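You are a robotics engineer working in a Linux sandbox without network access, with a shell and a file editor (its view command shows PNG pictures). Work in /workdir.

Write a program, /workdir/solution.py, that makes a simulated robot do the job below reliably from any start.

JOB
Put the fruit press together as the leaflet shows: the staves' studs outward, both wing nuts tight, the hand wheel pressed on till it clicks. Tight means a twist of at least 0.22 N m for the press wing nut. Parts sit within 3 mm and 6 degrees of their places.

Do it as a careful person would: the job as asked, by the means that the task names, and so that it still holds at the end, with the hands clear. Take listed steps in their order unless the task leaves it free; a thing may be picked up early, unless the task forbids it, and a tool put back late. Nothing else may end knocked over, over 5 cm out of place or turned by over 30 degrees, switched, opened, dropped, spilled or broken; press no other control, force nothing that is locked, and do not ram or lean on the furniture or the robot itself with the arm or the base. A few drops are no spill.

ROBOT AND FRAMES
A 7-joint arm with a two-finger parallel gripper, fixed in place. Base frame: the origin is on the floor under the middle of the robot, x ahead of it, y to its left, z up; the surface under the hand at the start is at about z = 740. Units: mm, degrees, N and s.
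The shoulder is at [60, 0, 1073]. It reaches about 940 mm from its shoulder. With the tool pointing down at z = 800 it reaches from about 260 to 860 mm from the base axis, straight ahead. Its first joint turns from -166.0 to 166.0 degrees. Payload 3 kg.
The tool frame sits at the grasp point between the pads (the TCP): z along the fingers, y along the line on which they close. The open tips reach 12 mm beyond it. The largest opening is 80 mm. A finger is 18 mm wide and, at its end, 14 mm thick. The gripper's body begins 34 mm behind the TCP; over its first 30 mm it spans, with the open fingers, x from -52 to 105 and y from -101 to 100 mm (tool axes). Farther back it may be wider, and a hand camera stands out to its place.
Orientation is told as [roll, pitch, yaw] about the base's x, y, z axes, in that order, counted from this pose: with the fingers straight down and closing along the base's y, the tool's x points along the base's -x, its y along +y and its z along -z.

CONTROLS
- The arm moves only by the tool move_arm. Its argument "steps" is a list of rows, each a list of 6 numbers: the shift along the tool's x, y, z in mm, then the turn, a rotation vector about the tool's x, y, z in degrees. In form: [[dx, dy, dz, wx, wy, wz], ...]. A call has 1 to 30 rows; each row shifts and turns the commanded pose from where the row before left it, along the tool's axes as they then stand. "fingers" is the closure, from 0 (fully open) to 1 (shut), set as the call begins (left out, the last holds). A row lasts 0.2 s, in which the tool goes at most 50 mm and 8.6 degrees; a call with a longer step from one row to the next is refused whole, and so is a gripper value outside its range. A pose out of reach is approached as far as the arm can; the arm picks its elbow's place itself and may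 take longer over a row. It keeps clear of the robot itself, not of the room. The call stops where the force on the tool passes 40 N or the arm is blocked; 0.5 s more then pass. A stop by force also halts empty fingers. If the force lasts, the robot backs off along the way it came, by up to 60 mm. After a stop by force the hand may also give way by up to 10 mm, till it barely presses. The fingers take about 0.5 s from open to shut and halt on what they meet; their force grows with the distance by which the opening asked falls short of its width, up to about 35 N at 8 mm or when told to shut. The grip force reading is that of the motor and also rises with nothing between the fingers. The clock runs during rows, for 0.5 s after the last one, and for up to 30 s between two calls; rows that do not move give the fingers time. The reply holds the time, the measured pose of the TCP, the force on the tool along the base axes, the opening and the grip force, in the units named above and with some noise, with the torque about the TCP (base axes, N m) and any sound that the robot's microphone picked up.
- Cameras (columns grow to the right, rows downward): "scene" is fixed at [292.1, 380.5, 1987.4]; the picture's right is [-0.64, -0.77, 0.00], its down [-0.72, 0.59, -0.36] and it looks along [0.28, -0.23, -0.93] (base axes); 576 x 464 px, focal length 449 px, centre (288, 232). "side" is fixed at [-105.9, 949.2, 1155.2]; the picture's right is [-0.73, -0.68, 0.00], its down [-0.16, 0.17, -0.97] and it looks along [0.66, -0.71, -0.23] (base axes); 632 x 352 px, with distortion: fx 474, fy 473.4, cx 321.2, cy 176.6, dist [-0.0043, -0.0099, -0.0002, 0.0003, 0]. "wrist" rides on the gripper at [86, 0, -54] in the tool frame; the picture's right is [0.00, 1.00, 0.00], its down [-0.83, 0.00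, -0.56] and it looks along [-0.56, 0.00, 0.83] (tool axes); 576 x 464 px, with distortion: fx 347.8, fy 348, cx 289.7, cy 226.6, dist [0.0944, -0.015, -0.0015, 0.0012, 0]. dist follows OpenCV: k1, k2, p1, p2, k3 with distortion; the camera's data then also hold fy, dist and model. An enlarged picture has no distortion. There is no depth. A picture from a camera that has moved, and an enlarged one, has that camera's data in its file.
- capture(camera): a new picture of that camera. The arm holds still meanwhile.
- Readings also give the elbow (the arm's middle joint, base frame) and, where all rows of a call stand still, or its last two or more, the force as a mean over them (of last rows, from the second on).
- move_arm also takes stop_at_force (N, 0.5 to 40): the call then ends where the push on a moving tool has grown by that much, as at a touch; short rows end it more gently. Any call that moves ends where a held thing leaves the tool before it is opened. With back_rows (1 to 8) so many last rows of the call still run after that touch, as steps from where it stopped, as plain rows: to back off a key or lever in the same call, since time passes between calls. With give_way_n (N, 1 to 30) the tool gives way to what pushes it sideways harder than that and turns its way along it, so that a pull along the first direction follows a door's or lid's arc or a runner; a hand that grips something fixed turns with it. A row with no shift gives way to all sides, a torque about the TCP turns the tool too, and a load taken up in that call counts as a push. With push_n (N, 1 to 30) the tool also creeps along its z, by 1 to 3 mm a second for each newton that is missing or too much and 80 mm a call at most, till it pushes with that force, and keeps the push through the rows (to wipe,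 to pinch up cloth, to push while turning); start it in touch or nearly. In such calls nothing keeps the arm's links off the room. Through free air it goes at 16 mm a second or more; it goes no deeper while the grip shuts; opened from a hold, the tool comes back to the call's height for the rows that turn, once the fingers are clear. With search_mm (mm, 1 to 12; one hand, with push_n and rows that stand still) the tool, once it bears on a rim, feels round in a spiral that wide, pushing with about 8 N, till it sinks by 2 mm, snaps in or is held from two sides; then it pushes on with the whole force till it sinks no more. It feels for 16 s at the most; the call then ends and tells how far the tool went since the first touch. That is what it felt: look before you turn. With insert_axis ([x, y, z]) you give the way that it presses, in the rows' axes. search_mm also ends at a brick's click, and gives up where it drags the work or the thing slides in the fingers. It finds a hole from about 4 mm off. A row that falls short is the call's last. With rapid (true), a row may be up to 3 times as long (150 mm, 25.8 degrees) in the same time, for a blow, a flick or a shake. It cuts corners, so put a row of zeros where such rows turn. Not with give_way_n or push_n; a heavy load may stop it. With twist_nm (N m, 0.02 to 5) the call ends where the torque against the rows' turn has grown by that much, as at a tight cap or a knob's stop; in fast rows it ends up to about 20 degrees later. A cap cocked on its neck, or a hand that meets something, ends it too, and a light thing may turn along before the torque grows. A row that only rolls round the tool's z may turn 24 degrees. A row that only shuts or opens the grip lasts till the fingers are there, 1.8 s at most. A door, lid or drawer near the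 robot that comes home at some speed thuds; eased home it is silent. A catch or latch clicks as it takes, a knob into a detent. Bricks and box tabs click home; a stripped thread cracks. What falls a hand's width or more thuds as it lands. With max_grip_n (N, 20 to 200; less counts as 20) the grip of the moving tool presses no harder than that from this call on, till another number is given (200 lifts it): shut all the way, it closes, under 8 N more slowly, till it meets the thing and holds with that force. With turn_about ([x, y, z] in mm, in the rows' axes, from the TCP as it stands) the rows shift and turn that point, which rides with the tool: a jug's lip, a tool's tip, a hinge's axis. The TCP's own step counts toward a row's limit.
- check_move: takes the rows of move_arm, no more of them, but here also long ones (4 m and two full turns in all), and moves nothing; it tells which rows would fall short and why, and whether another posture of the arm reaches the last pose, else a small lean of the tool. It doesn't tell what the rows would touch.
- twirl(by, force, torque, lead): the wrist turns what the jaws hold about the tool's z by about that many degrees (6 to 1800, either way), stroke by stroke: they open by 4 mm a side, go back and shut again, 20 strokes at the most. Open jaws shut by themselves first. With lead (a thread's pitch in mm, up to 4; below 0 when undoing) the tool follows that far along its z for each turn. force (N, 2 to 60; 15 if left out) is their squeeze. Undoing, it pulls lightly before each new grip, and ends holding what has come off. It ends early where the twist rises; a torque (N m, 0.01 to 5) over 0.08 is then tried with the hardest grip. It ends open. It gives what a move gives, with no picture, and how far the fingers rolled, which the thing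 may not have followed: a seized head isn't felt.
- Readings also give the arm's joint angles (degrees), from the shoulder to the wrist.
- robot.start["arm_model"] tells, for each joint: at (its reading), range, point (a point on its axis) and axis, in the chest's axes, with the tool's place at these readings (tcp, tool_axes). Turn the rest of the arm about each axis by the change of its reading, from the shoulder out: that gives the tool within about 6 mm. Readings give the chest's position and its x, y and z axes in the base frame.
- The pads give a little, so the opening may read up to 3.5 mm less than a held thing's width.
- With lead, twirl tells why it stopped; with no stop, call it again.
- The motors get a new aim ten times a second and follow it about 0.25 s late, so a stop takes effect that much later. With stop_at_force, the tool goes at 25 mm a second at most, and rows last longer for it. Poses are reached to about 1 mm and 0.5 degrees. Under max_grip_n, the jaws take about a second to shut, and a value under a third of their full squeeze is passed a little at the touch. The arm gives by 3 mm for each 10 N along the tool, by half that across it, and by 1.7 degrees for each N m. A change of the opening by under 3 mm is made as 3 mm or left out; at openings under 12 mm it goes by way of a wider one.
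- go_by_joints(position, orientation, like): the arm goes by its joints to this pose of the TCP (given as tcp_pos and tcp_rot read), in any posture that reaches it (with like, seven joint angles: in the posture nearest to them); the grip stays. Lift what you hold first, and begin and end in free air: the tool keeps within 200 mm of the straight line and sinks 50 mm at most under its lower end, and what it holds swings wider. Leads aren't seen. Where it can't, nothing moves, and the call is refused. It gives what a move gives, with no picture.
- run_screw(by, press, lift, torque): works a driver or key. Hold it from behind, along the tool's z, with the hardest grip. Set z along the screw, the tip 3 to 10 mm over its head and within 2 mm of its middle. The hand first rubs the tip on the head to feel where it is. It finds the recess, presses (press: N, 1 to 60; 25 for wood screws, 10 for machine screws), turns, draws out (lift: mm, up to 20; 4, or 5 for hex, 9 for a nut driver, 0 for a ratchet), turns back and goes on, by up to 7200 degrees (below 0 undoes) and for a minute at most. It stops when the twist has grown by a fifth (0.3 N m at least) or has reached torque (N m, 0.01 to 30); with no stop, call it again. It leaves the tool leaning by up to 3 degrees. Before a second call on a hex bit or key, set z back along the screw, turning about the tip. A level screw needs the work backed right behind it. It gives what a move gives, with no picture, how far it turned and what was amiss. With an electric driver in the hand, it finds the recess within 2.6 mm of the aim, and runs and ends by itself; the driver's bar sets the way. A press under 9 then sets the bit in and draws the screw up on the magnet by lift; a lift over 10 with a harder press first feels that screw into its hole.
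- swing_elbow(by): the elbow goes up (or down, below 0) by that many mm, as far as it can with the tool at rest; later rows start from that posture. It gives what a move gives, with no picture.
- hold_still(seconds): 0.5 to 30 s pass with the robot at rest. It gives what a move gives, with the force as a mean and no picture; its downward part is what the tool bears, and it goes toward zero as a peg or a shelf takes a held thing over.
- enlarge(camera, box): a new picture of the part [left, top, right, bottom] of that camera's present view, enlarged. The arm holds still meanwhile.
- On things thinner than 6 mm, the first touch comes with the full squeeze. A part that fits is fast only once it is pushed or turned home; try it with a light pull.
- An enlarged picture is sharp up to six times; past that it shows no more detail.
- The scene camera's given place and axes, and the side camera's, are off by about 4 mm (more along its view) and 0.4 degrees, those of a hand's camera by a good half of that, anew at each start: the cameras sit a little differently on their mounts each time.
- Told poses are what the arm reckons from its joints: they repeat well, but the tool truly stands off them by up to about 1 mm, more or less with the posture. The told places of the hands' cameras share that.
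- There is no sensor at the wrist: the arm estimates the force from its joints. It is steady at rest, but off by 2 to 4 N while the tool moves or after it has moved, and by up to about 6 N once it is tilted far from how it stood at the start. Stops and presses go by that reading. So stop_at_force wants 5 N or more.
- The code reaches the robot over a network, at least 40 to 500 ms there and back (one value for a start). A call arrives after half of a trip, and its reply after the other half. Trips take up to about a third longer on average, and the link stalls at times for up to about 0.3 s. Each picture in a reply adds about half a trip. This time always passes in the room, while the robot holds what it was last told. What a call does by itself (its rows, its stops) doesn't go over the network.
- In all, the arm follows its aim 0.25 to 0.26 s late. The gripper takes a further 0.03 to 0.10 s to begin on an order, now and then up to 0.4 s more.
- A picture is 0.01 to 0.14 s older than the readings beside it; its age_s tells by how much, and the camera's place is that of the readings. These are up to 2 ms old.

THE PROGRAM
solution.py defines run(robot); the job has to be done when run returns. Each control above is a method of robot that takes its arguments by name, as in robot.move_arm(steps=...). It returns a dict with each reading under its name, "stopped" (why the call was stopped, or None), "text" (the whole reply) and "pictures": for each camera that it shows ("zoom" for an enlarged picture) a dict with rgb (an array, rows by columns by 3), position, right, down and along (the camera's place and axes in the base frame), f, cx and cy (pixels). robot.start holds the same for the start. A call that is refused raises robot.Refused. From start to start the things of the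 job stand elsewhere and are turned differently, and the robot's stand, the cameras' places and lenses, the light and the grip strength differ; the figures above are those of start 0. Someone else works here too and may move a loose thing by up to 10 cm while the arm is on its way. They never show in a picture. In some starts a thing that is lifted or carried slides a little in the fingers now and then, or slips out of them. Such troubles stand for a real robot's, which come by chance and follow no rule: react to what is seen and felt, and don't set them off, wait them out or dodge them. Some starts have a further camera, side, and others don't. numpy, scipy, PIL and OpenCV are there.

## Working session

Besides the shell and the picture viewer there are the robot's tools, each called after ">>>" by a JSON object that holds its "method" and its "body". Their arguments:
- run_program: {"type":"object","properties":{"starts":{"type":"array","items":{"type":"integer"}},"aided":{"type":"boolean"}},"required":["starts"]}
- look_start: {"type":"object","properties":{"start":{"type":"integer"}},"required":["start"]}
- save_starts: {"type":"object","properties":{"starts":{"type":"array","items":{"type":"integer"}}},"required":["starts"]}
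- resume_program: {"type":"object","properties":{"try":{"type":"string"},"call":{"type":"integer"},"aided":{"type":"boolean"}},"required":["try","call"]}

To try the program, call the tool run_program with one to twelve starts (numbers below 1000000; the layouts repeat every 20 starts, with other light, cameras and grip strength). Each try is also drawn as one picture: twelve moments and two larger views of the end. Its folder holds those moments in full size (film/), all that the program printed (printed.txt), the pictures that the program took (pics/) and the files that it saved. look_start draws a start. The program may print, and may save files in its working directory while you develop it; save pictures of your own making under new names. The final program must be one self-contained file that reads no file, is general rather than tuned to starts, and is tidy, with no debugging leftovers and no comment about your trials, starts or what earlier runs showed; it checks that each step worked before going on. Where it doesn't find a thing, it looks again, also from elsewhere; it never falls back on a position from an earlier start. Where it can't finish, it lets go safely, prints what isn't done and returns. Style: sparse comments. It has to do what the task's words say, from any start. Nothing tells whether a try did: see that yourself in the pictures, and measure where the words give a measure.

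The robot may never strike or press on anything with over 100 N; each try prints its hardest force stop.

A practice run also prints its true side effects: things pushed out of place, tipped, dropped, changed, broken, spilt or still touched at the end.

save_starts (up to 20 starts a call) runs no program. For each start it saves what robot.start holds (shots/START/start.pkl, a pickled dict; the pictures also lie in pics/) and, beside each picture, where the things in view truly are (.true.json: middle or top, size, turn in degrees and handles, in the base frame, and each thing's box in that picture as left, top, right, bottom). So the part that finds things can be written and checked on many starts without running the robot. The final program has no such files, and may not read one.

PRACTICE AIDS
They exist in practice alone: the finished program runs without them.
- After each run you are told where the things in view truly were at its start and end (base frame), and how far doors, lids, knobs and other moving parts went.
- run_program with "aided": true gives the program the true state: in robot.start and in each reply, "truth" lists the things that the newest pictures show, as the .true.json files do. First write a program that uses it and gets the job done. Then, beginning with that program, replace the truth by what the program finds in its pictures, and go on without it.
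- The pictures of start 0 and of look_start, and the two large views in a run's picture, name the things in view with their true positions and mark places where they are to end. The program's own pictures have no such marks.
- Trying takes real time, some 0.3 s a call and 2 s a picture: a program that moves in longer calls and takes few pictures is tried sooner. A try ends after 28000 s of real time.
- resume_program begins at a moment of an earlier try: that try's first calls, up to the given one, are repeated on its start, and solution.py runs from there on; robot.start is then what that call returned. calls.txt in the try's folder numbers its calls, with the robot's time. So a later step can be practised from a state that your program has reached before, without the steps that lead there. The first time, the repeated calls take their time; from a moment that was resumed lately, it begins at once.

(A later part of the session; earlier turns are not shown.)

```bash
cd /workdir; cat dev/p3_arm.py dev/p4_view.py
```

```text
# ---------------------------------------------------------------- the arm

class Trouble(Exception):
    pass


class Slip(Exception):
    pass


class Kinematics:
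    def __init__(self, start):
        model = start["arm_model"]
        chest = pose(start["chest position"], np.array(start["chest axes"]).T)
        self.at = np.array(model["at"], float)
        self.low, self.high = np.array(model["range"], float).T
        self.points = apply(chest, model["point"])
        self.axes = unit(np.array(model["axis"]) @ chest[:3, :3].T)
        self.tool = chest @ pose(model["tcp"], np.array(model["tool_axes"]).T)
        self.cross = np.array([np.cross(np.eye(3), a) for a in self.axes])
        self.shoulder = self.points[0]

    def forward(self, q):
        """Tool poses, joint places and joint axes for rows of joint angles."""
        n = len(q)
        R, t = np.tile(np.eye(3), (n, 1, 1)), np.zeros((n, 3))
        points, axes = np.empty((n, 7, 3)), np.empty((n, 7, 3))
        a = np.radians(q - self.at)[:, :, None, None]
        steps = np.eye(3) + np.sin(a) * self.cross + (1 - np.cos(a)) * (self.cross @ self.cross)
        for i in range(7):
            points[:, i], axes[:, i] = R @ self.points[i] + t, R @ self.axes[i]
            R = R @ steps[:, i]
            t = points[:, i] - R @ self.points[i]
        T = np.tile(np.eye(4), (n, 1, 1))
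        T[:, :3, :3], T[:, :3, 3] = R, t
        return T @ self.tool, points, axes

    def solve(self, q, goals, rounds, ease=1.0, spin=0.0):
        ease = np.reshape(ease, (-1, 1))
        for _ in range(rounds):
            T, points, axes = self.forward(q)
            turns = Rotation.from_matrix(goals[:, :3, :3] @ T[:, :3, :3].transpose(0, 2, 1)).as_rotvec()
            miss = np.hstack([(goals[:, :3, 3] - T[:, :3, 3]) / 300, turns])
            if norm(miss).max() < 1e-3:
                break
            J = ease * np.concatenate([np.cross(axes, T[:, None, :3, 3] - points) / 300, axes], axis=2)
            dq = np.degrees(ease * J @ np.linalg.solve(J.transpose(0, 2, 1) @ J + 1e-3 * np.eye(6), miss[..., None]))[..., 0]
            q = q + dq / np.maximum(1, np.abs(dq).max(axis=1) / 25)[:, None]
            q = np.clip(q, self.low - spin, self.high + spin)
        return q, norm(miss) < 3e-3

    def posture(self, goals):
        """Elbow-up joint angles for tool poses, and whether they reach them with room to spare."""
        goals = np.asarray(goals)
        azimuth = heading((goals[:, :3, 3] - 200 * goals[:, :3, 2] - self.shoulder).T)
        q = np.tile([0, 15, 0, 100, 0, 60, 0.0], (len(goals), 1))
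        q[:, 0], q[:, 6] = azimuth, azimuth - heading(goals[:, :3, 1].T) + 90
        q, ok = self.solve(q, goals, 16, ease=(1, 1, 0.15, 1, 1, 1, 1), spin=np.eye(7)[6] * 720)
        middle = (self.low[6] + self.high[6]) / 2
        q[:, 6] = middle + wrap(q[:, 6] - middle)
        return q, ok & (self.room(q) > 5) & (q[:, 3] > 32)

    def room(self, q):
        return np.minimum(q - self.low, self.high - q).min(-1)

    def track(self, q, path):
        """The postures in which the arm follows a path, or None where it can't."""
        postures = []
        for T in path:
            (q,), (ok,) = self.solve(q[None], T[None], 8)
            if not ok:
                return None
            postures.append(q)
        return np.array(postures)

    def balls(self, q):
        """Centres of balls of LINK_RADIUS that cover the forearm and the wrist."""
        _, points, axes = self.forward(q)
        elbow, wrist, side = points[:, 3], points[:, 4], axes[:, 5]
        return np.stack([wrist + (elbow - wrist) * s + side * d for s, d in (
            (0, -5), (0, 35), (0, 72), (0.2, 65), (0.4, 45), (0.55, 0), (0.7, 0), (0.85, 0))], axis=1)


def tool_pose(reading):
    return pose(reading["tcp_pos"], Rotation.from_euler("xyz", reading["tcp_rot"], degrees=True).as_matrix() @ DOWN)


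class Arm:
    """Moves the tool by poses in the base frame, always from where it is measured to be."""

    def __init__(self, robot):
        self.robot = robot
        self.kin, self.width = Kinematics(robot.start), None
        self.note(robot.start)

    def note(self, reply):
        self.reply, self.pose, self.opening = reply, tool_pose(reply), reply["opening"]
        self.q, self.force = np.array(reply["joint angles"], float), np.array(reply["force"], float)
        if self.width and self.opening < self.width - 3.5:
            self.width = None
            raise Slip
        return not reply["stopped"] and "out of reach" not in reply["text"]

    def follow(self, path, opening=None, **options):
        """Runs through the poses, a row each, and tells whether the last one was reached."""
        if opening is not None:
            options["fingers"] = float(np.clip(1 - opening / 80, 0, 1))
        steps = [inv(A) @ B for A, B in zip([self.pose, *path], path)]
        rows = [[float(v) for v in (*step[:3, 3], *rotvec(step[:3, :3]))] for step in steps]
        return all(self.note(self.robot.move_arm(steps=rows[i:i + 30], **options)) for i in range(0, len(rows), 30))

    def through(self, poses, step=49.0, **options):
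        return self.follow([T for A, B in zip([self.pose, *poses], poses) for T in line(A, B, step, 8.5)], **options)

    def shift(self, by, step=49.0, **options):
        return self.through([moved(self.pose, by)], step, **options)

    def home_in(self, T, tip):
        """Brings the tool to T, and then a point that rides with it exactly over its place, sinking with each correction."""
        self.through([moved(T, Z * 2)], step=12)
        for lift in (1, 0):
            miss = apply(T, tip) - apply(self.pose, tip)
            say("home", miss, gap(self.pose, T)[1]) #dev
            if norm(miss[:2]) < 0.4:
                break
            self.shift(miss + Z * lift)

    def jump(self, T, q):
        angles = Rotation.from_matrix(T[:3, :3] @ DOWN).as_euler("xyz", degrees=True)
        try:
            return self.note(self.robot.go_by_joints(position=T[:3, 3].tolist(), orientation=angles.tolist(), like=q.tolist()))
        except self.robot.Refused:
            return False

    def grip(self, opening):
        self.width = None
        self.follow([self.pose], opening, max_grip_n=60)
# ---------------------------------------------------------------- pictures

# Bounds on brightness, red over green and green over blue, as logarithms against the table's colour.
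TINTS = {
    "wood": ((-0.9, 0.06, 0.16), (1, 0.235, 0.48)),
    "brown": ((-1.6, 0.2, 0.06), (0.15, 0.42, 0.36)),
    "brass": ((-1.5, -0.05, 0.5), (1, 0.4, 3)),
    "red": ((-2, 0.42, -0.3), (1, 3, 0.3)),
    "black": ((-4, -0.15, -0.25), (-0.5, 0.1, 0.03)),
    "paper": ((0.25, -0.1, -0.12), (2, 0.08, 0.12)),
    "wicker": ((-2, 0.08, 0.26), (0.05, 0.4, 1.2)),
}


def shades(rgb):
    rgb = np.float32(rgb)
    burnt = np.clip((rgb - 240) / 12, 0, 1) * np.float32((30, 10, 0))
    r, g, b = np.moveaxis(np.log(rgb + burnt + 4), -1, 0)
    return np.stack([(r + g + b) / 3, r - g, g - b], axis=-1)


def table_shade(pictures):
    """The commonest colour."""
    found = np.vstack([shades(p[::6, ::6]).reshape(-1, 3) for p in pictures])
    middle = np.median(found, axis=0)
    for reach in (0.1, 0.05, 0.03, 0.03):
        miss = norm(found[:, 1:] - middle[1:])
        middle = np.median(found[miss <= max(reach, np.percentile(miss, 5))], axis=0)
    return middle


class Camera:
    """What the pictures of the wrist camera share: the error of its told place, and the table's shade."""

    def __init__(self, start):
        picture = start["pictures"]["wrist"]
        self.mount = inv(tool_pose(start)) @ told_pose(picture)
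        self.error = np.eye(4)
        self.table = table_shade([picture["rgb"]])
        self.plain = View(self, start["opening"], picture)

    def tinted(self, rgb, tint):
        low, high = np.float32(TINTS[tint]) + self.table
        found = shades(rgb)
        return np.clip(np.minimum(found - low, high - found) / np.float32((0.25, 0.05, 0.06)) + 0.5, 0, 1).prod(-1)


def told_pose(picture):
    axes = np.column_stack([picture[k] for k in ("right", "down", "along")])
    return pose(picture["position"], Rotation.from_matrix(axes).as_matrix())


class View:
    """An undistorted picture of the wrist camera."""

    def __init__(self, camera, opening, picture):
        self.camera, self.told = camera, told_pose(picture)
        self.tool = self.told @ inv(camera.mount)
        self.fingers = [Solid(apply(self.tool, f * (1.1, 1, 1) + (0, 0, 0.5))) for f in hand(opening)[:2]]
        self.f, self.middle = picture["f"], np.array([picture["cx"], picture["cy"]]) - 0.5
        self.rgb = np.ascontiguousarray(picture["rgb"], np.uint8)
        self.size = np.array(self.rgb.shape[1::-1])
        if picture.get("dist") is not None:
            lens = np.array([[self.f, 0, self.middle[0]], [0, picture["fy"], self.middle[1]], [0, 0, 1]])
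            self.f *= max(1.0, 1 + picture["dist"][0] * 0.85 * (norm(self.size) / 2 / self.f) ** 2)
            ideal = np.array([[self.f, 0, self.middle[0]], [0, self.f, self.middle[1]], [0, 0, 1]])
            maps = cv2.initUndistortRectifyMap(lens, np.array(picture["dist"], float), None, ideal, self.rgb.shape[1::-1], cv2.CV_32FC1)
            self.rgb = cv2.remap(self.rgb, *maps, cv2.INTER_CUBIC, borderMode=cv2.BORDER_REPLICATE)

    @property
    def pose(self):
        return self.told @ self.camera.error

    @property
    def eye(self):
        return self.pose[:3, 3]

    def project(self, points):
        c = apply(inv(self.pose), points)
        return self.f * c[..., :2] / np.maximum(c[..., 2:], 1) + self.middle, c[..., 2]

    def shows(self, points, border=3):
        uv, depth = self.project(points)
        ok = ((uv > border) & (uv < self.size - 1 - border)).all(-1) & (depth > 20)
        for finger in self.fingers:
            ok[ok] = ~finger.hides(points[ok], self.eye)
        return ok

    def outline(self, shape, T, others=()):
        """The indices and pixels of a shape's edge points that show."""
        index = np.flatnonzero(self.shows(apply(T, shape.points)))
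        index = np.intersect1d(index, shape.seen(T, self.eye)) if len(index) else index
        points = apply(T, shape.points[index])
        keep = norm(np.cross(unit(points - self.eye), shape.tangents[index] @ T[:3, :3].T)) > 0.25
        for other, place in others:
            keep[keep] = ~other.hides(place, points[keep], self.eye)
        return index[keep], self.project(points[keep])[0]

    def edges(self, uv, normal, reach, tint, coloured):
        """Offsets in pixels and clearness of the four best edges across each point."""
        scale = float(np.clip(2.0 ** np.round(np.log2(reach / 8)), 1, 8))
        s = np.arange(-reach - 3 * scale, reach + 3.1 * scale, 0.5 * scale)
        beside = np.array([-1.5, 0, 1.5])[:, None, None] * scale * (normal[:, ::-1] * (1, -1))[:, None, None]
        at = (uv[:, None, None] + beside + s[:, None] * normal[:, None, None]).reshape(-1, len(s), 2)
        low = np.clip(at.min((0, 1)) - 3 * scale, 0, self.size - 2).astype(int)
        high = np.maximum(at.max((0, 1)) + 3 * scale, low + 2).astype(int)
        soft = cv2.GaussianBlur(np.sqrt(np.float32(self.rgb[low[1]:high[1], low[0]:high[0]]) + 12) * 20, (0, 0), 0.7 * scale)
        strip = cv2.remap(soft, np.float32(at - low), None, cv2.INTER_LINEAR, borderMode=cv2.BORDER_REPLICATE).reshape(len(uv), 3, len(s), 3)
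        mean = strip.mean(1)
        across = norm(mean[:, 5:-3] - mean[:, 3:-5])
        along = norm(strip[:, 2, 5:-5] - strip[:, 0, 5:-5]) / 3
        before, here, after = across[:, :-2], across[:, 1:-1], across[:, 2:]
        strength = np.where((here > before) & (here >= after), np.maximum(here - 1.5 * along, 0), 0)
        offset = s[5:-5] + 0.25 * scale * (before - after) / np.minimum(before - 2 * here + after, -1e-6)
        own = np.ones_like(strength)
        if coloured.any():
            inner = self.camera.tinted((mean[coloured, :-8] / 20) ** 2 - 12, tint)
            own[coloured] = 0.15 + 0.85 * np.maximum(inner[:, :-2], inner[:, 2:])
        best = np.argsort(-strength * own, axis=1)[:, :4]
        offset, strength, own = (np.take_along_axis(a, best, 1) for a in (offset, strength, own))
        lead = np.sqrt(strength * own / ((strength * own).max(1, keepdims=True) + 1e-6))
        return offset, np.clip((strength - 1.5) / 4, 0, 1) * lead * own

    def evidence(self, shape, T, others, reach):
        """Edge points with their outward directions, the edges found beside them (mm), their clearness and mm per pixel."""
        index, uv = self.outline(shape, T, others)
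        if len(index) < 4:
            return None
        points, R = apply(T, shape.points[index]), T[:3, :3]
        out = unit(np.cross(points - self.eye, shape.tangents[index] @ R.T))
        out[((shape.n1[index] + shape.n2[index]) @ R.T * out).sum(1) < 0] *= -1
        run = unit(self.project(points + 0.1 * shape.tangents[index] @ R.T)[0] - uv)[:, ::-1] * (1, -1)
        rate = ((self.project(points + 0.1 * out)[0] - uv) * run).sum(1) * 10
        pixel = 1 / np.abs(rate)
        offset, clear = self.edges(uv, run * np.sign(rate)[:, None], max(3, 1.5 * reach / pixel.mean()), shape.tint, shape.coloured[index])
        return points, out, offset * pixel[:, None], clear, pixel

    def mask(self, bodies, margin):
        """0 where convex bodies, given by their corners, show, else 1."""
        clear = np.ones(self.rgb.shape[:2], np.float32)
        for corners in bodies:
            uv, depth = self.project(corners)
            if depth.min() > 20:
                cv2.fillConvexPoly(clear, cv2.convexHull(np.int32(uv.round())), 0)
        return cv2.erode(clear, np.ones((2 * margin + 1,) * 2))

    def features(self, tint, blur, known):
        """Per pixel: the edge's doubled heading as a vector, the tint, and whether the fingers leave it free."""
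        soft = cv2.GaussianBlur(np.sqrt(np.float32(self.rgb) + 12) * 20, (0, 0), 0.8)
        gx, gy = np.gradient(soft, axis=(1, 0))
        edge = ((gx - 1j * gy) ** 2).sum(-1)
        edge *= np.exp(2j * np.radians(heading(self.pose[:3, 0]))) / (np.abs(edge) + 25)
        colour = self.camera.tinted(self.rgb, tint) if tint else edge.real * 0
        layers = np.dstack([np.dstack([edge.real, edge.imag, colour]) * self.mask(known, 1)[..., None], np.ones_like(colour)])
        return cv2.GaussianBlur(np.float32(layers * self.mask([f.corners for f in self.fingers], 7)[..., None]), (0, 0), blur)


def twist(x):
    return pose(x[:3], rot(x[3:]))


def levers(frame, points, directions):
    """How far a small shift and turn (degrees) in a frame moves points along directions."""
    return np.hstack([directions @ frame[:3, :3], np.radians(np.cross(points - frame[:3, 3], directions)) @ frame[:3, :3]])


def fit(shape, T, views, doubt, reaches, others=(), frame=None, calibrate=False):
    """Moves a shape onto the edges in the views and tells how well it then matches, from 0 to 1.

    doubt gives the pose's uncertainty along and about the axes of frame; reaches the search widths in mm."""
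    frame = pose(apply(T, shape.centre)) if frame is None else frame
    slack = [0.4 if len(views) > 1 else 1e-3] * 3 * len(views)
    prior = 1 / np.array([*doubt, *((2.5,) * 3 + (0.3,) * 3 if calibrate else (1e-3,) * 6), *slack]) ** 2
    total = np.zeros(len(prior))
    for reach in reaches:
        terms = []
        for k, view in enumerate(views):
            place = moved(T, total[12 + 3 * k:15 + 3 * k])
            found = view.evidence(shape, place, others, reach)
            if found:
                points, out, *rest = found
                J = np.zeros((len(points), len(prior)))
                J[:, :6], J[:, 6:12], J[:, 12 + 3 * k:15 + 3 * k] = levers(frame, points, out), -levers(view.pose, points, out), out
                terms.append((J, *rest))
        if not terms:
            return T, 0.0
        J, offset, clear, pixel = (np.concatenate(t) for t in zip(*terms))
        x = np.zeros(len(prior))
        for share in (1, 0.7, 0.5, 0.4, 0.3):
            spread = np.maximum(reach * share, 0.6 * pixel)
            miss = offset - (J @ x)[:, None]
            weight = clear / (1 + (miss / spread[:, None]) ** 2) ** 2
            best = np.arange(len(J)), weight.argmax(1)
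            w = 0.15 * weight[best] / np.maximum(spread, 0.3) ** 2
            x += np.linalg.solve(J.T @ (J * w[:, None]) + np.diag(prior), J.T @ (w * miss[best]) - prior * (total + x))
        total += x
        T = frame @ twist(x[:6]) @ inv(frame) @ T
        if calibrate:
            views[0].camera.error = views[0].camera.error @ twist(x[6:12])
    miss = (offset - (J @ x)[:, None]) / np.maximum(1.5 * pixel, 0.7)[:, None]
    return T, float((clear / (1 + miss ** 2) ** 2).max(1).sum() / (len(J) + 10))


def template(shape, rest, eye):
    """Level edge points of a shape at rest: place, outward direction, and whether its tint ends there."""
    index = shape.seen(rest, eye)
    points, run = apply(rest, shape.points[index]), shape.tangents[index] @ rest[:3, :3].T
    level = np.abs(run[:, 2]) < 0.9
    points, out = points[level], unit(np.cross(run[level], Z))
    step = max(3.0, shape.radius / 25)
    beyond = points + 400 * unit(points - eye)
    ahead, behind = (shape.hides(rest, beyond + s * step * out, eye, shape.tinted) for s in (1, -1))
    side = (behind * 1.0 - ahead) * bool(shape.tint)
    some = np.unique(np.linspace(0, len(points) - 1, 150).astype(int))
    return points[some], out[some], side[some], step


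def search(shape, rest, views, middle, reach, count, headings=(0, 360), known=(), eye=(-30, -20, 3000)):
    """The likeliest poses of a shape that rests within reach of a point on the table, with their scores."""
    points, out, side, step = template(shape, rest, np.array(eye, float))
    pad = int(norm(points[:, :2]).max() / step) + 3
    n = np.ceil(np.asarray(reach) / step).astype(int) * np.ones(2, int)
    xs, ys = (middle[k] + step * np.arange(-n[k] - pad, n[k] + pad + 1) for k in (0, 1))
    levels = np.round(points[:, 2] / (3 * step)) * 3 * step
    grid = np.stack([*np.meshgrid(xs, ys, indexing="ij"), np.zeros((len(xs), len(ys)))], axis=-1)
    sums = {z: np.zeros((len(xs), len(ys), 4), np.float32) for z in set(levels)}
    for view in views:
        features = view.features(shape.tint, 0.6 * step * view.f / (view.eye[2] - middle[2]), known)
        for z in sums:
            uv, depth = view.project(grid + Z * (middle[2] + z))
            sums[z] += cv2.remap(features, np.float32(np.where(depth[..., None] > 50, uv, -9)), None, cv2.INTER_LINEAR)
    maps = {z: np.ascontiguousarray(np.moveaxis(s[..., :3] / np.maximum(s[..., 3:], min(1.5, 0.7 * len(views))), -1, 0)) for z, s in sums.items()}

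    def cut(layer, at):
        i, j = np.round(at[:2] / step).astype(int) + pad
        return layer[i:i + 2 * n[0] + 1, j:j + 2 * n[1] + 1]

    yaws = np.linspace(*headings, int(np.ceil(np.ptp(headings) * (pad - 2) / 150)), endpoint=False)
    best, turned = np.full(2 * n + 1, -9, np.float32), np.zeros(2 * n + 1)
    for yaw in yaws:
        R, score = rot(Z * yaw), np.zeros(2 * n + 1, np.float32)
        for p, o, s, z in zip(points @ R.T, out @ R.T, side, levels):
            c, d = float(o[0] ** 2 - o[1] ** 2) / len(points), float(2 * o[0] * o[1]) / len(points)
            score += c * cut(maps[z][0], p) + d * cut(maps[z][1], p)
            if s:
                score += (cut(maps[z][2], p - step * o) - cut(maps[z][2], p + step * o)) * float(s / np.abs(side).sum())
        turned[score > best] = yaw
        best = np.maximum(best, score)
    peaks = np.argwhere(best == ndimage.maximum_filter(best, 7))
    peaks = peaks[np.argsort(-best[tuple(peaks.T)])[:count]]
    return [(float(best[i, j]), flat(xs[i + pad], ys[j + pad], middle[2], turned[i, j]) @ rest) for i, j in peaks]
```

```bash
cd /workdir; cat dev/p5_world.py dev/p6_plan.py
```

```text
# ---------------------------------------------------------------- what stands where

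UPRIGHT = np.eye(4)
ON_TABLE, ANYHOW = (12, 12, 1.5, 0.3, 0.3, 10), (12, 12, 12, 15, 15, 15)


def lying(length, height, roll=0):
    return pose((0, length / 2, height)) @ turn(X * 90) @ turn(Z * roll)


class Kind:
    """rests lists the poses in which it may be found, each with the turn after which it looks the same."""

    def __init__(self, name, shape, count, rests, doubt=ON_TABLE, least=0.4):
        self.name, self.shape, self.count, self.rests, self.doubt, self.least = name, shape, count, rests, doubt, least


press = Kind("press", PRESS, 1, [(UPRIGHT, 360)])
leaflet = Kind("leaflet", LEAFLET, 1, [])
basket = Kind("basket", BASKET, 1, [])
rack = Kind("rack", RACK, 1, [(UPRIGHT, 360)], least=0.33)
sleeve = Kind("sleeve", SLEEVE, 2, [(pose(Z * 4), 1), (lying(125, 11), 180)], (12, 12, 6, 4, 4, 10), 0.33)
yoke = Kind("yoke", YOKE, 1, [(UPRIGHT, 180)])
ring = Kind("ring", RING, 1, [(UPRIGHT, 45)], least=0.45)
hoop = Kind("hoop", HOOP, 1, [(UPRIGHT, 180)])
wheel = Kind("hand wheel", WHEEL, 1, [(UPRIGHT, 90)], least=0.33)
stave = Kind("stave", STAVE, 8, [(lying(100, z), 180) for z in (6, 20, 31)] + [(lying(100, 18, 90), 180), (pose(Z * 3), 180)], ANYHOW, 0.33)
nut = Kind("wing nut", NUT, 2, [(lying(25, 9), 360), (UPRIGHT, 180)], (8, 8, 4, 10, 10, 10), 0.33)
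LOOSE = [sleeve, yoke, ring, hoop, wheel, stave, nut]


class Thing:
    def __init__(self, kind, T):
        self.kind, self.shape, self.T = kind, kind.shape, T
        self.placed, self.known, self.views, self.failed = False, False, [], []

    @property
    def centre(self):
        return apply(self.T, self.shape.centre)


class World:
    def __init__(self, table):
        self.table = table
        self.things = []
        self.bounds = None

    def all(self, kind):
        return [t for t in self.things if t.kind is kind]

    def around(self, point, reach, *leave):
        return [t for t in self.things if t not in leave and norm(t.centre - point) < reach + t.shape.radius]

    def screens(self, point, *leave):
        return [(t.shape, t.T) for t in self.around(point, 220, *leave) if t.kind not in (leaflet, basket)]

    def taken(self, shape, T):
        """Whether a pose sinks into the table or into something already known."""
        points = apply(T, shape.cloud[::1 + len(shape.cloud) // 300])
        shared = points[:, 2] < self.table - 5
        for other in self.around(apply(T, shape.centre), shape.radius):
            local = apply(inv(other.T), points)
            shared |= within(other.shape.solids, local, -1.5)
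            if other.kind is leaflet:
                shared |= (local[:, 0] > 0) & (np.abs(local[:, 1]) < 205)
        return shared.mean() > 0.33

    def seek(self, kind, views, middle, reach):
        """Adds the things of a kind that are missing and show in the views."""
        middle, shape = np.array([*middle[:2], self.table]), kind.shape
        while wanted := kind.count - len(self.all(kind)):
            known = [apply(t.T, (s.corners - s.centre) * (1.12 if t.kind is basket else 1) + s.centre)
                     for t in self.things if t.kind in (kind, basket, leaflet, yoke) for s in t.shape.solids]
            guesses = [g for rest, period in kind.rests for g in search(shape, rest, views, middle, reach, 2 * wanted + 3, (0, period), known)]
            found = []
            for score, T in sorted(guesses, key=lambda g: -g[0])[:6 * wanted + 6]:
                centre = apply(T, shape.centre)
                if score < 0.25 or self.taken(shape, T) or any(q > 0.55 and norm(apply(F, shape.centre) - centre) < 15 for q, F in found):
                    continue
                T, quality = fit(shape, T, views, kind.doubt, (9, 6, 3, 1.5, 1), self.screens(centre))
                found.append((quality, T))
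            best = max([q for q, _ in found if q > kind.least], default=1)
            for quality, T in sorted(found, key=lambda f: -f[0]):
                if quality > max(kind.least, 0.75 * best) and len(self.all(kind)) < kind.count and not self.taken(shape, T):
                    self.things.append(Thing(kind, T))
                    self.things[-1].q = quality #dev
            if kind.count - len(self.all(kind)) == wanted:
                return

    def refit(self, thing, view):
        """Follows a thing into a new view; tells whether it is still there."""
        shape, others = thing.shape, self.screens(thing.centre, thing)
        doubt = np.array(thing.kind.doubt) * (0.4, 0.4, 0.25, 0.4, 0.4, 0.4)
        starts = [thing.T @ turn(Z * roll) for roll in ((0, 16, -16) if thing.kind is nut else (0,))]
        T, quality = max((fit(shape, T, [view], doubt, (9, 6, 4, 2, 1), others) for T in starts), key=lambda f: f[1])
        say("refit", thing.kind.name, "%.2f" % quality, apply(T, shape.centre) - thing.centre, gap(T, thing.T)[1]) #dev
        if quality < 0.75 * thing.kind.least:
            return False
        thing.views = thing.views[-2:] * bool(norm(apply(T, shape.centre) - thing.centre) < 5) + [view]
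        thing.T = fit(shape, T, thing.views, doubt, (1.5, 0.8), others)[0]
        if thing.kind is stave:
            self.orient(thing, thing.views, others)
        self.settle(thing, view.eye)
        return True

    def settle(self, thing, eye):
        """Moves a thing along the line of sight onto the table if it all but touches it."""
        height = apply(thing.T, thing.shape.hull.corners)[:, 2].min() - self.table
        if height < 3:
            thing.T = moved(thing.T, (eye - thing.centre) * -height / (eye - thing.centre)[2])

    def orient(self, thing, views, others):
        """Tells a stave's top and its stud's side by the bevel and the stud; returns the lead over the next best."""
        trials = []
        spots = np.vstack([block((-3, 0, 3), (9.1,), (71, 74, 77)), block((-12, 12), (4.6,), (66, 74, 82))])
        for flip in ((0, 0, 0), X * 180, Y * 180, Z * 180):
            T, quality = fit(STAVE, thing.T @ pose(Z * 50, rot(flip)) @ pose(Z * -50), views, ANYHOW, (2, 1, 0.6), others)
            points, stud = apply(T, spots), []
            for view in views:
                shown = view.shows(points)
                for shape, place in [(STAVE, T), *others]:
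                    shown &= ~shape.hides(place, points, view.eye)
                if shown[:9].sum() > 4 and shown[9:].sum() > 2:
                    u, v = view.project(points[shown])[0].round().astype(int).T
                    found, n = shades(view.rgb[v, u]), shown[:9].sum()
                    stud += list(np.clip(norm(found[:n] - np.median(found[n:], axis=0)) / 0.1 - 0.7, 0, 1))
            sunk = max(0, self.table - 1 - apply(T, STAVE.hull.corners)[:, 2].min())
            trials.append((quality + (0.3 * np.mean(stud) - 0.12 if stud else 0) - 0.02 * sunk - 0.2 * (T[2, 2] < -0.95), T))
        trials.sort(key=lambda t: -t[0])
        thing.T = trials[0][1]
        say('orient', np.array([t[0] for t in trials])) #dev
        return trials[0][0] - trials[1][0]

    def seek_backdrop(self, kind, views):
        """The leaflet and the basket face the same way as the press."""
        base = self.all(press)[0].T
        facing = heading(base[:, 0])
        guesses = search(kind.shape, UPRIGHT, views, base[:3, 3], 700, 20, (facing - 12, facing + 14), eye=(-400, 0, 500))
        for score, T in guesses:
            if score > 0.12 and apply(inv(base), T[:3, 3])[0] > 120 and not self.taken(kind.shape, T):
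                self.things.append(Thing(kind, T))
                self.things[-1].q = score #dev
                return


# ---------------------------------------------------------------- grips and free ways

PLAY = 5.5
FINGER_POINTS = np.vstack([Shape(hand(0)[:1], step=4).cloud, hand(0)[0]])
BODY_POINTS = np.vstack([Shape([s], step=7).cloud for s in hand(0)[2:5]])
FLANGE_POINTS = Shape(hand(0)[5:], step=22).cloud
BALL_POINTS = np.vstack([circle(r, z, n) for r, z, n in ((0, -62, 1), (30, -54, 7), (54, -30, 11), (62, 0, 13))])
PAD_POINTS = np.array([(x, 0, z) for x in np.arange(-8.25, 9, 1.5) for z in np.arange(-7.25, 12, 1.5)])


def finger_points(*openings):
    one = np.vstack([FINGER_POINTS + Y * opening / 2 for opening in openings])
    return np.vstack([one, one * (1, -1, 1)])


def carry(poses, points):
    return np.float32(points) @ np.float32(poses[:, :3, :3].transpose(0, 2, 1)) + np.float32(poses[:, None, :3, 3])


def aimed(eye, target, spin):
    z = unit(target - eye)
    x = unit(np.cross(toward(spin), z))
    return pose(eye, np.column_stack([x, np.cross(z, x), z]))


def slant_cost(tools):
    return (np.degrees(np.arccos(np.clip(-tools[..., 2, 2], -1, 1))) / 48) ** 3


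class Grip:
    """The tool's pose on a part. Only final grips may set it into the press; some can only drag it."""

    def __init__(self, G, width, cost, final, lifts):
        self.G, self.width, self.cost, self.final, self.lifts = G, width, cost, final, lifts
        self.opening = max(width + 2 * PLAY, 16)


def pinches(shape, width, axis, side, spots, leans, turns=1, final=False, lifts=True, cost=0.0):
    """Grips that close along axis and come from side, leaning about the axis, the fingers' lowest corner level with a spot."""
    grips, axis, side = [], np.array(axis, float), np.array(side, float)
    for spot, lean, flip in itertools.product(spots, leans, (1, -1)):
        z = rot(axis * lean) @ -side
        R = np.column_stack([np.cross(axis * flip, z), axis * flip, z])
        corner = R @ (-9 * np.sign(np.round(R[:, 0] @ side, 6)), 0, 12)
        G = pose(spot - 0.55 * corner - 0.45 * side * (corner @ side), R)
        pads = [within(shape.solids, apply(G, PAD_POINTS + Y * s * (width / 2 - 0.3) + off)).sum() * 2.25 for s in (1, -1) for off in (X * 2, X * -2, Z * -2)]
        if min(pads) > 8 and not within(shape.solids, apply(G, finger_points(width + 0.8)[::2])).any():
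            grips += [Grip(turn(Z * 360 * k / turns) @ G, width, cost + 120 / min(pads), final, lifts) for k in range(turns)]
    return grips


def all_grips():
    leans, few = range(-60, 61, 10), range(-40, 41, 10)
    out = toward(22.5)
    return {
        stave: [g for s in (1, -1) for g in
                pinches(STAVE, 36, X, Y * s, [(0, -s * y, z) for y in (0.5, 3, 5.5) for z in (10, 22, 36, 50, 64, 76, 88)], leans)
                + pinches(STAVE, 9, Y, X * s, [(-s * 2, 0, z) for z in (15, 35, 55, 87)], leans)
                + pinches(STAVE, 36, X, Z * s, [(0, 0, 50 + s * 32)], leans)]
        + pinches(STAVE, 9, Y, Z, [(0, 0, 79.5)], few, final=True),
        nut: [g for s in (1, -1) for g in pinches(NUT, 43, X, Y * s, [(0, -s * y, z) for y in (5.5, 7.7) for z in (12, 15, 18)], range(-55, 56, 5))]
        + pinches(NUT, 43, X, Z, [(0, 0, 13.5)], [0], final=True),
        ring: pinches(RING, 16.85, out, Z, [57.2 * out + Z * 12.5], few, 8, True),
        hoop: pinches(HOOP, 7.6, Y, Z, [(83, 0, 2.5)], few, 2, True) + pinches(HOOP, 3.8, out, Z, [64.4 * out + Z * 3], few, 8, cost=1),
        sleeve: pinches(SLEEVE, 22, X, Z, [(0, 0, 116)], range(0, 41, 10), 24, True)
        + pinches(SLEEVE, 22, X, Z, [(0, 0, 105)], range(0, 51, 10), 24, cost=1)
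        + pinches(SLEEVE, 22, X, Y, [(0, -8, z) for z in (65, 85, 105)], range(-50, 51, 25), 24, cost=1),
        yoke: pinches(YOKE, 9, X, Z, [(0, 0, 82.5)], range(-50, 51, 10), 2, True)
        + pinches(YOKE, 9, Y, Z, [(0, 0, 82.5)], range(-50, 51, 10), 2, True, cost=2)
        + pinches(YOKE, 26, Y, Z, [(x, 0, 24) for x in (70, 95, 118)], leans, 2, lifts=False),
        wheel: pinches(WHEEL, 24.6, X, Z, [(0, 0, 9)], few, 4, True)
        + pinches(WHEEL, 9, unit(X + Y), Z, [40.3 * unit(X + Y) + Z * 1.5], few, 4, cost=1),
    }


class Relief:
    """The height of everything on the table, on a grid."""
    CELL = 1.5

    def __init__(self, world, *leave):
        centres = np.array([t.centre[:2] for t in world.things])
        self.low = centres.min(0) - 300
        self.maps = {0: np.full(((np.ptp(centres, axis=0) + 600) / self.CELL).astype(int), world.table, np.float32)}
        for thing in world.things:
            for solid in thing.shape.solids if thing not in leave else ():
                self.stamp(solid, thing.T, 14 if thing.kind in (leaflet, basket) else 0)

    def stamp(self, solid, T, pad):
        corners = apply(T, solid.corners)[:, :2] - self.low
        (i0, j0), (i1, j1) = (np.int32((corners.min(0) - pad) / self.CELL), np.int32((corners.max(0) + pad) / self.CELL) + 2)
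        x, y = (self.low[k] + self.CELL * np.arange(*ends) for k, ends in enumerate(((i0, i1), (j0, j1))))
        top, bottom = np.full((len(x), len(y)), np.inf), np.full((len(x), len(y)), -np.inf)
        for a, b, c, d in solid.planes @ inv(T):
            z = -(a * x[:, None] + b * y + d - pad) / (c if abs(c) > 1e-6 else 1e-6)
            top, bottom = (np.minimum(top, z), bottom) if c > -1e-6 else (top, np.maximum(bottom, z))
        patch = self.maps[0][i0:i1, j0:j1]
        np.maximum(patch, np.where(top > bottom, top, -np.inf), out=patch, casting="unsafe")

    def above(self, points, margin):
        """How high points are over the highest thing within a margin of them."""
        n = round(margin / self.CELL)
        if n not in self.maps:
            self.maps[n] = cv2.dilate(self.maps[0], cv2.getStructuringElement(cv2.MORPH_ELLIPSE if 1 < n < 9 else cv2.MORPH_RECT, (2 * n + 1,) * 2))
        i, j = (np.clip((points[..., k] - self.low[k]) / self.CELL + 0.5, 0, self.maps[0].shape[k] - 1).astype(int) for k in (0, 1))
        return points[..., 2] - self.maps[n][i, j]

    def gaps(self, poses, points, *margins):
        """Per margin and pose, the least height of points that ride with the pose."""
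        chunks = (carry(poses[i:i + 60], points) for i in range(0, len(poses), 60))
        return np.hstack([[self.above(chunk, m).min(1) for m in margins] for chunk in chunks])


class Move:
    """A grip, where the tool takes the part, and the pose that the part is brought to."""

    def __init__(self, grip, tool, q, cost, way_out):
        self.grip, self.tool, self.q, self.cost, self.way_out = grip, tool, q, cost, way_out
        self.goal = self.goal_q = None


class Planner:
    def __init__(self, world, arm):
        self.world, self.arm, self.kin = world, arm, arm.kin
        self.grips = all_grips()

    def arm_clear(self, relief, tools, q, margin):
        balls = (self.kin.balls(q)[:, :, None] + BALL_POINTS).reshape(len(q), -1, 3)
        return np.minimum(relief.above(balls, margin).min(1), relief.gaps(tools, FLANGE_POINTS, margin)[0]) > margin / 2

    def costs(self, relief, tools, openings):
        """A cost for the cramp at each tool pose, infinite where it can't be taken, and the postures."""
        tools = np.reshape(tools, (-1, 4, 4))
        cost, q = np.where(tools[:, 2, 2] < -0.3, 0.0, np.inf), np.zeros((len(tools), 7))
        groups = [(finger_points(o), np.isclose(openings, o), 1.5, 0.8, 4.5) for o in np.unique(openings)]
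        for points, chosen, margin, height, wide in groups + [(BODY_POINTS, True, 4.5, 2.5, 12)]:
            index = np.flatnonzero(np.isfinite(cost) & chosen)
            if len(index):
                tight, loose = relief.gaps(tools[index], points, margin, wide)
                cost[index] += np.where(tight < height, np.inf, 2.0 * (loose < height) + 0.6 * np.maximum(0, 2.5 * height - tight))
        index = np.flatnonzero(np.isfinite(cost))
        if len(index):
            q[index], ok = self.kin.posture(tools[index])
            ok &= self.arm_clear(relief, tools[index], q[index], 12)
            strain = np.maximum(0, 45 - q[index, 3]) / 8 + np.maximum(0, 20 - self.kin.room(q[index])) / 8
            cost[index] += np.where(ok, strain + slant_cost(tools[index]), np.inf)
        return cost, q

    def way_out(self, thing, relief):
        """The level shift that frees a thing from what lies over it: zero if nothing does, None if there is no way."""
        points = apply(thing.T, thing.shape.cloud)
        points = points[points[:, 2] > np.percentile(points[:, 2], 20)]
        if (relief.above(points, 0) < -6).sum() <= 2:
            return np.zeros(3)
        cover = [t for t in self.world.around(thing.centre, thing.shape.radius, thing) if t.kind is thing.kind]
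        if any((Relief(self.world, *[t for t in self.world.things if t is not other]).above(points, 0) < -6).sum() > 2 for other in cover):
            return None
        for distance, angle in itertools.product((20, 40, 60, 80), range(0, 360, 15)):
            shift = toward(angle) * distance
            if relief.above(points + shift, 3).min() > -3 and not any(self.bumps(thing, shift * s) for s in (0.3, 0.6)):
                return shift

    def bumps(self, thing, shift):
        points = apply(thing.T, thing.shape.cloud) + shift + Z
        return any(within(t.shape.solids, apply(inv(t.T), points), 1.5).any() for t in self.world.around(thing.centre, 150, thing))

    def takes(self, thing):
        """The ways to take hold of a thing where it lies, cheapest first."""
        relief, others = Relief(self.world), Relief(self.world, thing)
        way_out = self.way_out(thing, others)
        if way_out is None:
            return []
        grips, tools, extra = [], [], []
        for grip in self.grips[thing.kind]:
            tool = thing.T @ grip.G
            slope = np.degrees(np.arcsin(tool[2, 1]))
            if tool[2, 2] < -0.3 and abs(slope) < 35:
                grips, tools, extra = grips + [grip], tools + [tool], extra + [grip.cost]
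                if abs(slope) > 3 and not grip.final:
                    pivot = apply(tool, (0, -np.sign(slope) * grip.width / 2, 9))
                    level = pose(pivot, align(tool[:3, 1], tool[:3, 1] * (1, 1, 0))) @ pose(-pivot) @ tool
                    grips, tools, extra = grips + [grip], tools + [level], extra + [grip.cost + 0.5 + abs(slope) / 8]
        if not grips:
            return []
        cost, q = self.costs(relief, tools, [g.opening for g in grips])
        cost += extra + np.abs(q - self.arm.q).max(1) / 80
        moves = []
        for i in np.argsort(cost)[:np.isfinite(cost).sum()]:
            if others.gaps(tools[i][None], finger_points(grips[i].width + 2), 0)[0, 0] > 0.3:
                moves.append(Move(grips[i], tools[i], q[i], cost[i], way_out))
        return moves

    def retake(self, thing, move, before):
        """The move's tool pose now that the thing is better known, or None if the move no longer fits."""
        shift, swing = gap(thing.T @ pose(thing.shape.centre), before @ pose(thing.shape.centre))
        if shift > 12 or swing > 12 and thing.kind is not sleeve:
            return None
        spot = apply(move.tool, Z * 5)
        tool = moved(move.tool, apply(thing.T @ inv(before), spot) - spot) if thing.kind is sleeve else thing.T @ inv(before) @ move.tool
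        tools = np.array([moved(tool, Z * lift) for lift in (0, 0.7, 1.4, 2.1)])
        cost = self.costs(Relief(self.world), tools, [move.grip.opening] * 4)[0]
        return tools[np.isfinite(cost).argmax()] if np.isfinite(cost).any() else None

    def effort(self, thing, goals):
        moves = self.takes(thing)
        return min([m.cost + 4 * (not m.grip.final) for m in moves], default=99) - 3 * (thing.known or bool(thing.views))

    def relay(self, thing, moves):
        """A move that sets the thing upright at a free place, or else one that at least gets it there."""
        spots = self.free_spots(thing, 3)
        leans = (0, 12, -12, 22, -22) if thing.kind is nut else (0,)
        options = [[(turn(X * lean), abs(lean) / 10) for lean in leans]]
        if min((norm(spot - thing.centre * (1, 1, 0) - Z * self.world.table) for spot, _ in spots), default=0) > 40:
            options.append([(pose(R=thing.T[:3, :3]), 0)])
        for rests in options:
            goals, extra = [], []
            for (rest, price), (spot, cost), yaw in itertools.product(rests, spots, range(0, 360, 45)):
                lift = -apply(rest, thing.shape.centre) * (1, 1, 0) - Z * apply(rest, thing.shape.hull.corners)[:, 2].min()
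                goals, extra = goals + [flat(*spot, yaw) @ moved(rest, lift)], extra + [price + cost]
            if goals and (move := self.bring(thing, moves, goals, np.array(extra))):
                return move

    def touches(self, thing):
        """Tool poses in which the shut fingertips rest on a thing, with their costs."""
        own, tips = Relief(self.world, *[t for t in self.world.things if t is not thing]), finger_points(0)
        spots = apply(thing.T, [(x, 0, z) for x in (0, -11, 11) for z in (50, 30, 70, 12, 88)]) if thing.kind is stave else [thing.centre]
        out, tools, extra = heading(thing.centre - self.kin.shoulder), [], []
        for lean, side, spin in itertools.product((0, 12, 24, 36, 46), (0, 45, -45, 90, -90, 180), range(0, 360, 90)):
            R = rot(Z * (out + side)) @ rot(Y * -lean) @ rot(Z * spin) @ DOWN
            heights = tips @ R[2]
            toe = R @ tips[heights < heights.min() + 0.3].mean(0)
            tools += [pose(spot - toe, R) for spot in spots]
            extra += [norm(spot - thing.centre) / 15 for spot in spots]
        tools = np.array(tools)
        tools[:, 2, 3] -= own.gaps(tools, tips, 0)[0]
        cost, q = self.costs(Relief(self.world, thing), tools, [0] * len(tools))
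        return [Move(None, tools[i], q[i], cost[i] + extra[i], None) for i in np.flatnonzero(np.isfinite(cost))]

    def drag(self, thing, moves):
        """A move that slides a thing, gripped or under the fingertips, to where it is easier to take."""
        if not moves and thing.kind in (stave, nut) and thing.centre[2] < self.world.table + 40:
            moves = self.touches(thing)
        moves = sorted(moves, key=lambda m: m.cost)[:60]
        start, relief, shifts = thing.T, Relief(self.world, thing), []
        for angle in range(0, 360, 20) if moves else ():
            free = next((d for d in range(5, 126, 10) if self.bumps(thing, toward(angle) * d)), 135) - 10
            shifts += [toward(angle) * d for d in (35, 70, 110) if d <= free]
        best = None
        for shift in shifts:
            cost = np.array([m.cost for m in moves]) + norm(shift) / 60
            for share in (1, 0.66, 0.33):
                cost += self.costs(relief, [moved(m.tool, shift * share) for m in moves], [m.grip.width if m.grip else 0 for m in moves])[0] / 6
            if np.isfinite(cost.min()):
                thing.T = moved(start, shift)
                later = [m.cost for m in self.takes(thing) if m.grip.lifts]
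                thing.T = start
                total = cost.min() + (min(later) - np.log(len(later)) if later else 12 + (shift @ unit(thing.centre - self.kin.shoulder)) / 20)
                if best is None or total < best[0]:
                    best = total, moves[cost.argmin()], shift
        if best:
            best[1].cost, best[1].way_out = best[0], best[2]
            return best[1]

    def bring(self, thing, moves, goals, extra=0.0, hover=40.0):
        """The cheapest of the moves that can set the thing at one of the goals."""
        relief, goals = Relief(self.world, thing), np.array(goals)
        moves = [m for m in moves if m.grip.lifts and ((goals @ m.grip.G)[:, 2, 2] < -0.3).any()]
        moves.sort(key=lambda m: m.cost + slant_cost(goals @ m.grip.G).min())
        batch = max(1, 400 // len(goals))
        for first in range(0, min(len(moves), 12 * batch), batch):
            some = moves[first:first + batch]
            tools = np.concatenate([goals @ m.grip.G for m in some])
            cost, q = self.costs(relief, tools, np.repeat([m.grip.opening for m in some], len(goals)))
            cost += np.concatenate([m.cost + extra + np.abs(q[k * len(goals):(k + 1) * len(goals)] - m.q).max(1) / 80 for k, m in enumerate(some)])
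            for i in np.argsort(cost)[:min(12, np.isfinite(cost).sum())]:
                move = some[i // len(goals)]
                rises = [(move.q, moved(move.tool, move.way_out + Z * 45)), (q[i], moved(tools[i], Z * hover))]
                if all(self.kin.track(start, [end] * 2) is not None for start, end in rises):
                    move.goal, move.goal_q, move.cost = goals[i % len(goals)], q[i], cost[i]
                    return move

    def free_spots(self, thing, count):
        """Clear places on the table, among the things and within easy reach."""
        relief, base = Relief(self.world, thing), self.world.all(press)[0].T
        spots = np.array([self.kin.shoulder * (1, 1, 0) + toward(a) * r + Z * self.world.table for a in range(-120, 121, 3) for r in range(380, 690, 30)])
        spots = spots[(spots[:, :2] @ self.world.bounds[:, :2].T + self.world.bounds[:, 2]).max(1) < 0]
        room = sum(15 * (relief.above(spots, m) > -1) for m in range(15, 136, 15))
        tall = sum(relief.above(spots, m) < -60 for m in (120, 150))
        cost = (np.maximum(0, thing.shape.radius + 55 - room) / 8 + tall + np.abs(norm(spots - self.kin.shoulder * (1, 1, 0) - Z * self.world.table) - 520) / 100
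                + (norm(spots - thing.centre) + norm(spots - base[:3, 3])) / 400)
        cost[room < thing.shape.radius] = np.inf
        chosen = []
        while len(chosen) < count and np.isfinite(cost.min()):
            chosen.append((spots[cost.argmin()], cost.min()))
            cost[norm(spots - chosen[-1][0]) < 90] = np.inf
        return chosen

    def viewpoint(self, thing, distance, mount, wish=Z):
        """A tool pose and posture from which the camera sees a thing, from as near the wished side as the room allows."""
        relief, points = Relief(self.world), apply(thing.T, thing.shape.cloud[::1 + len(thing.shape.cloud) // 60])
        screens, tools, extra = self.world.screens(thing.centre, thing), [], []
        for side in [Z] + [rot(Z * a) @ rot(Y * lean) @ Z for lean in (18, 36) for a in range(0, 360, 45)]:
            for far in (1, 1.4):
                eye = thing.centre + side * distance * far
                hidden = np.any([shape.hides(T, points, eye) for shape, T in screens] + [points[:, 0] * 0], axis=0).mean()
                tools += [aimed(eye, thing.centre, spin) @ inv(mount) for spin in range(0, 360, 45)]
                extra += [angle_between(side, wish) / 18 + 10 * hidden + 6 * (far - 1)] * 8
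        tools = np.array(tools)
        cost, q = self.costs(relief, tools, [40] * len(tools))
        cost += extra + np.abs(q - self.arm.q).max(1) / 50
        cost[relief.gaps(tools, np.vstack([finger_points(0, 80)[::5], BODY_POINTS[::5]]), 27)[0] < 30] = np.inf
        if not np.isfinite(cost.min()):
            raise Trouble(f"the {thing.kind.name} can't be looked at")
        return tools[cost.argmin()], q[cost.argmin()]

    def route(self, goal, q_goal, riders, relief):
        """The way to a goal: poses up and then across by the joints, the posture there, and poses straight down."""
        start, q_start = self.arm.pose, self.arm.q
        points = np.vstack([riders, BODY_POINTS[::2]])
        for level in np.arange(0, 420, 35) + min(start[2, 3], goal[2, 3]):
            (up, q_up), (down, q_down) = (self.rise(T, q, level) for T, q in ((start, q_start), (goal, q_goal)))
            tools = self.kin.forward(np.linspace(q_up, q_down, 60))[0]
            steps = np.cumsum([0] + [max(d / 44, a / 7.6) for d, a in map(gap, tools, tools[1:])])
            shares = np.interp(np.linspace(0, steps[-1], int(steps[-1]) + 2), steps, np.linspace(0, 1, 60))
            qs = q_up + np.outer(shares, q_down - q_up)
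            across = self.kin.forward(qs)[0]
            slanted = [T for leg in (up, down) for T in leg if norm(T[:2, 3] - leg[0][:2, 3]) > 1]
            if relief.gaps(np.concatenate([across, np.reshape(slanted, (-1, 4, 4))]), points, 22)[0].min() > 16 and self.arm_clear(relief, across, qs, 22).all():
                return up + up[1:][-1:] + list(across[1:-1]) + down[-1:], q_down, down[::-1]
        raise Trouble("no free way")

    def rise(self, T, q, level):
        """Poses from T up to a level, drawing in where the arm runs out of length, and the last posture."""
        path, q = [T], self.kin.solve(q[None], T[None], 8)[0][0]
        while path[-1][2, 3] < level - 3:
            inward = unit((self.kin.shoulder - path[-1][:3, 3]) * (1, 1, 0))
            for draw in (0, 12, 30):
                ahead = moved(path[-1], Z * min(35, level - path[-1][2, 3]) + inward * draw)
                found = self.kin.track(q, [ahead])
                if found is not None and (found[0, 3] > min(q[3], 36) or draw == 30):
                    break
            if found is None:
                break
            path, q = path + [ahead], found[0]
        return path, q
```

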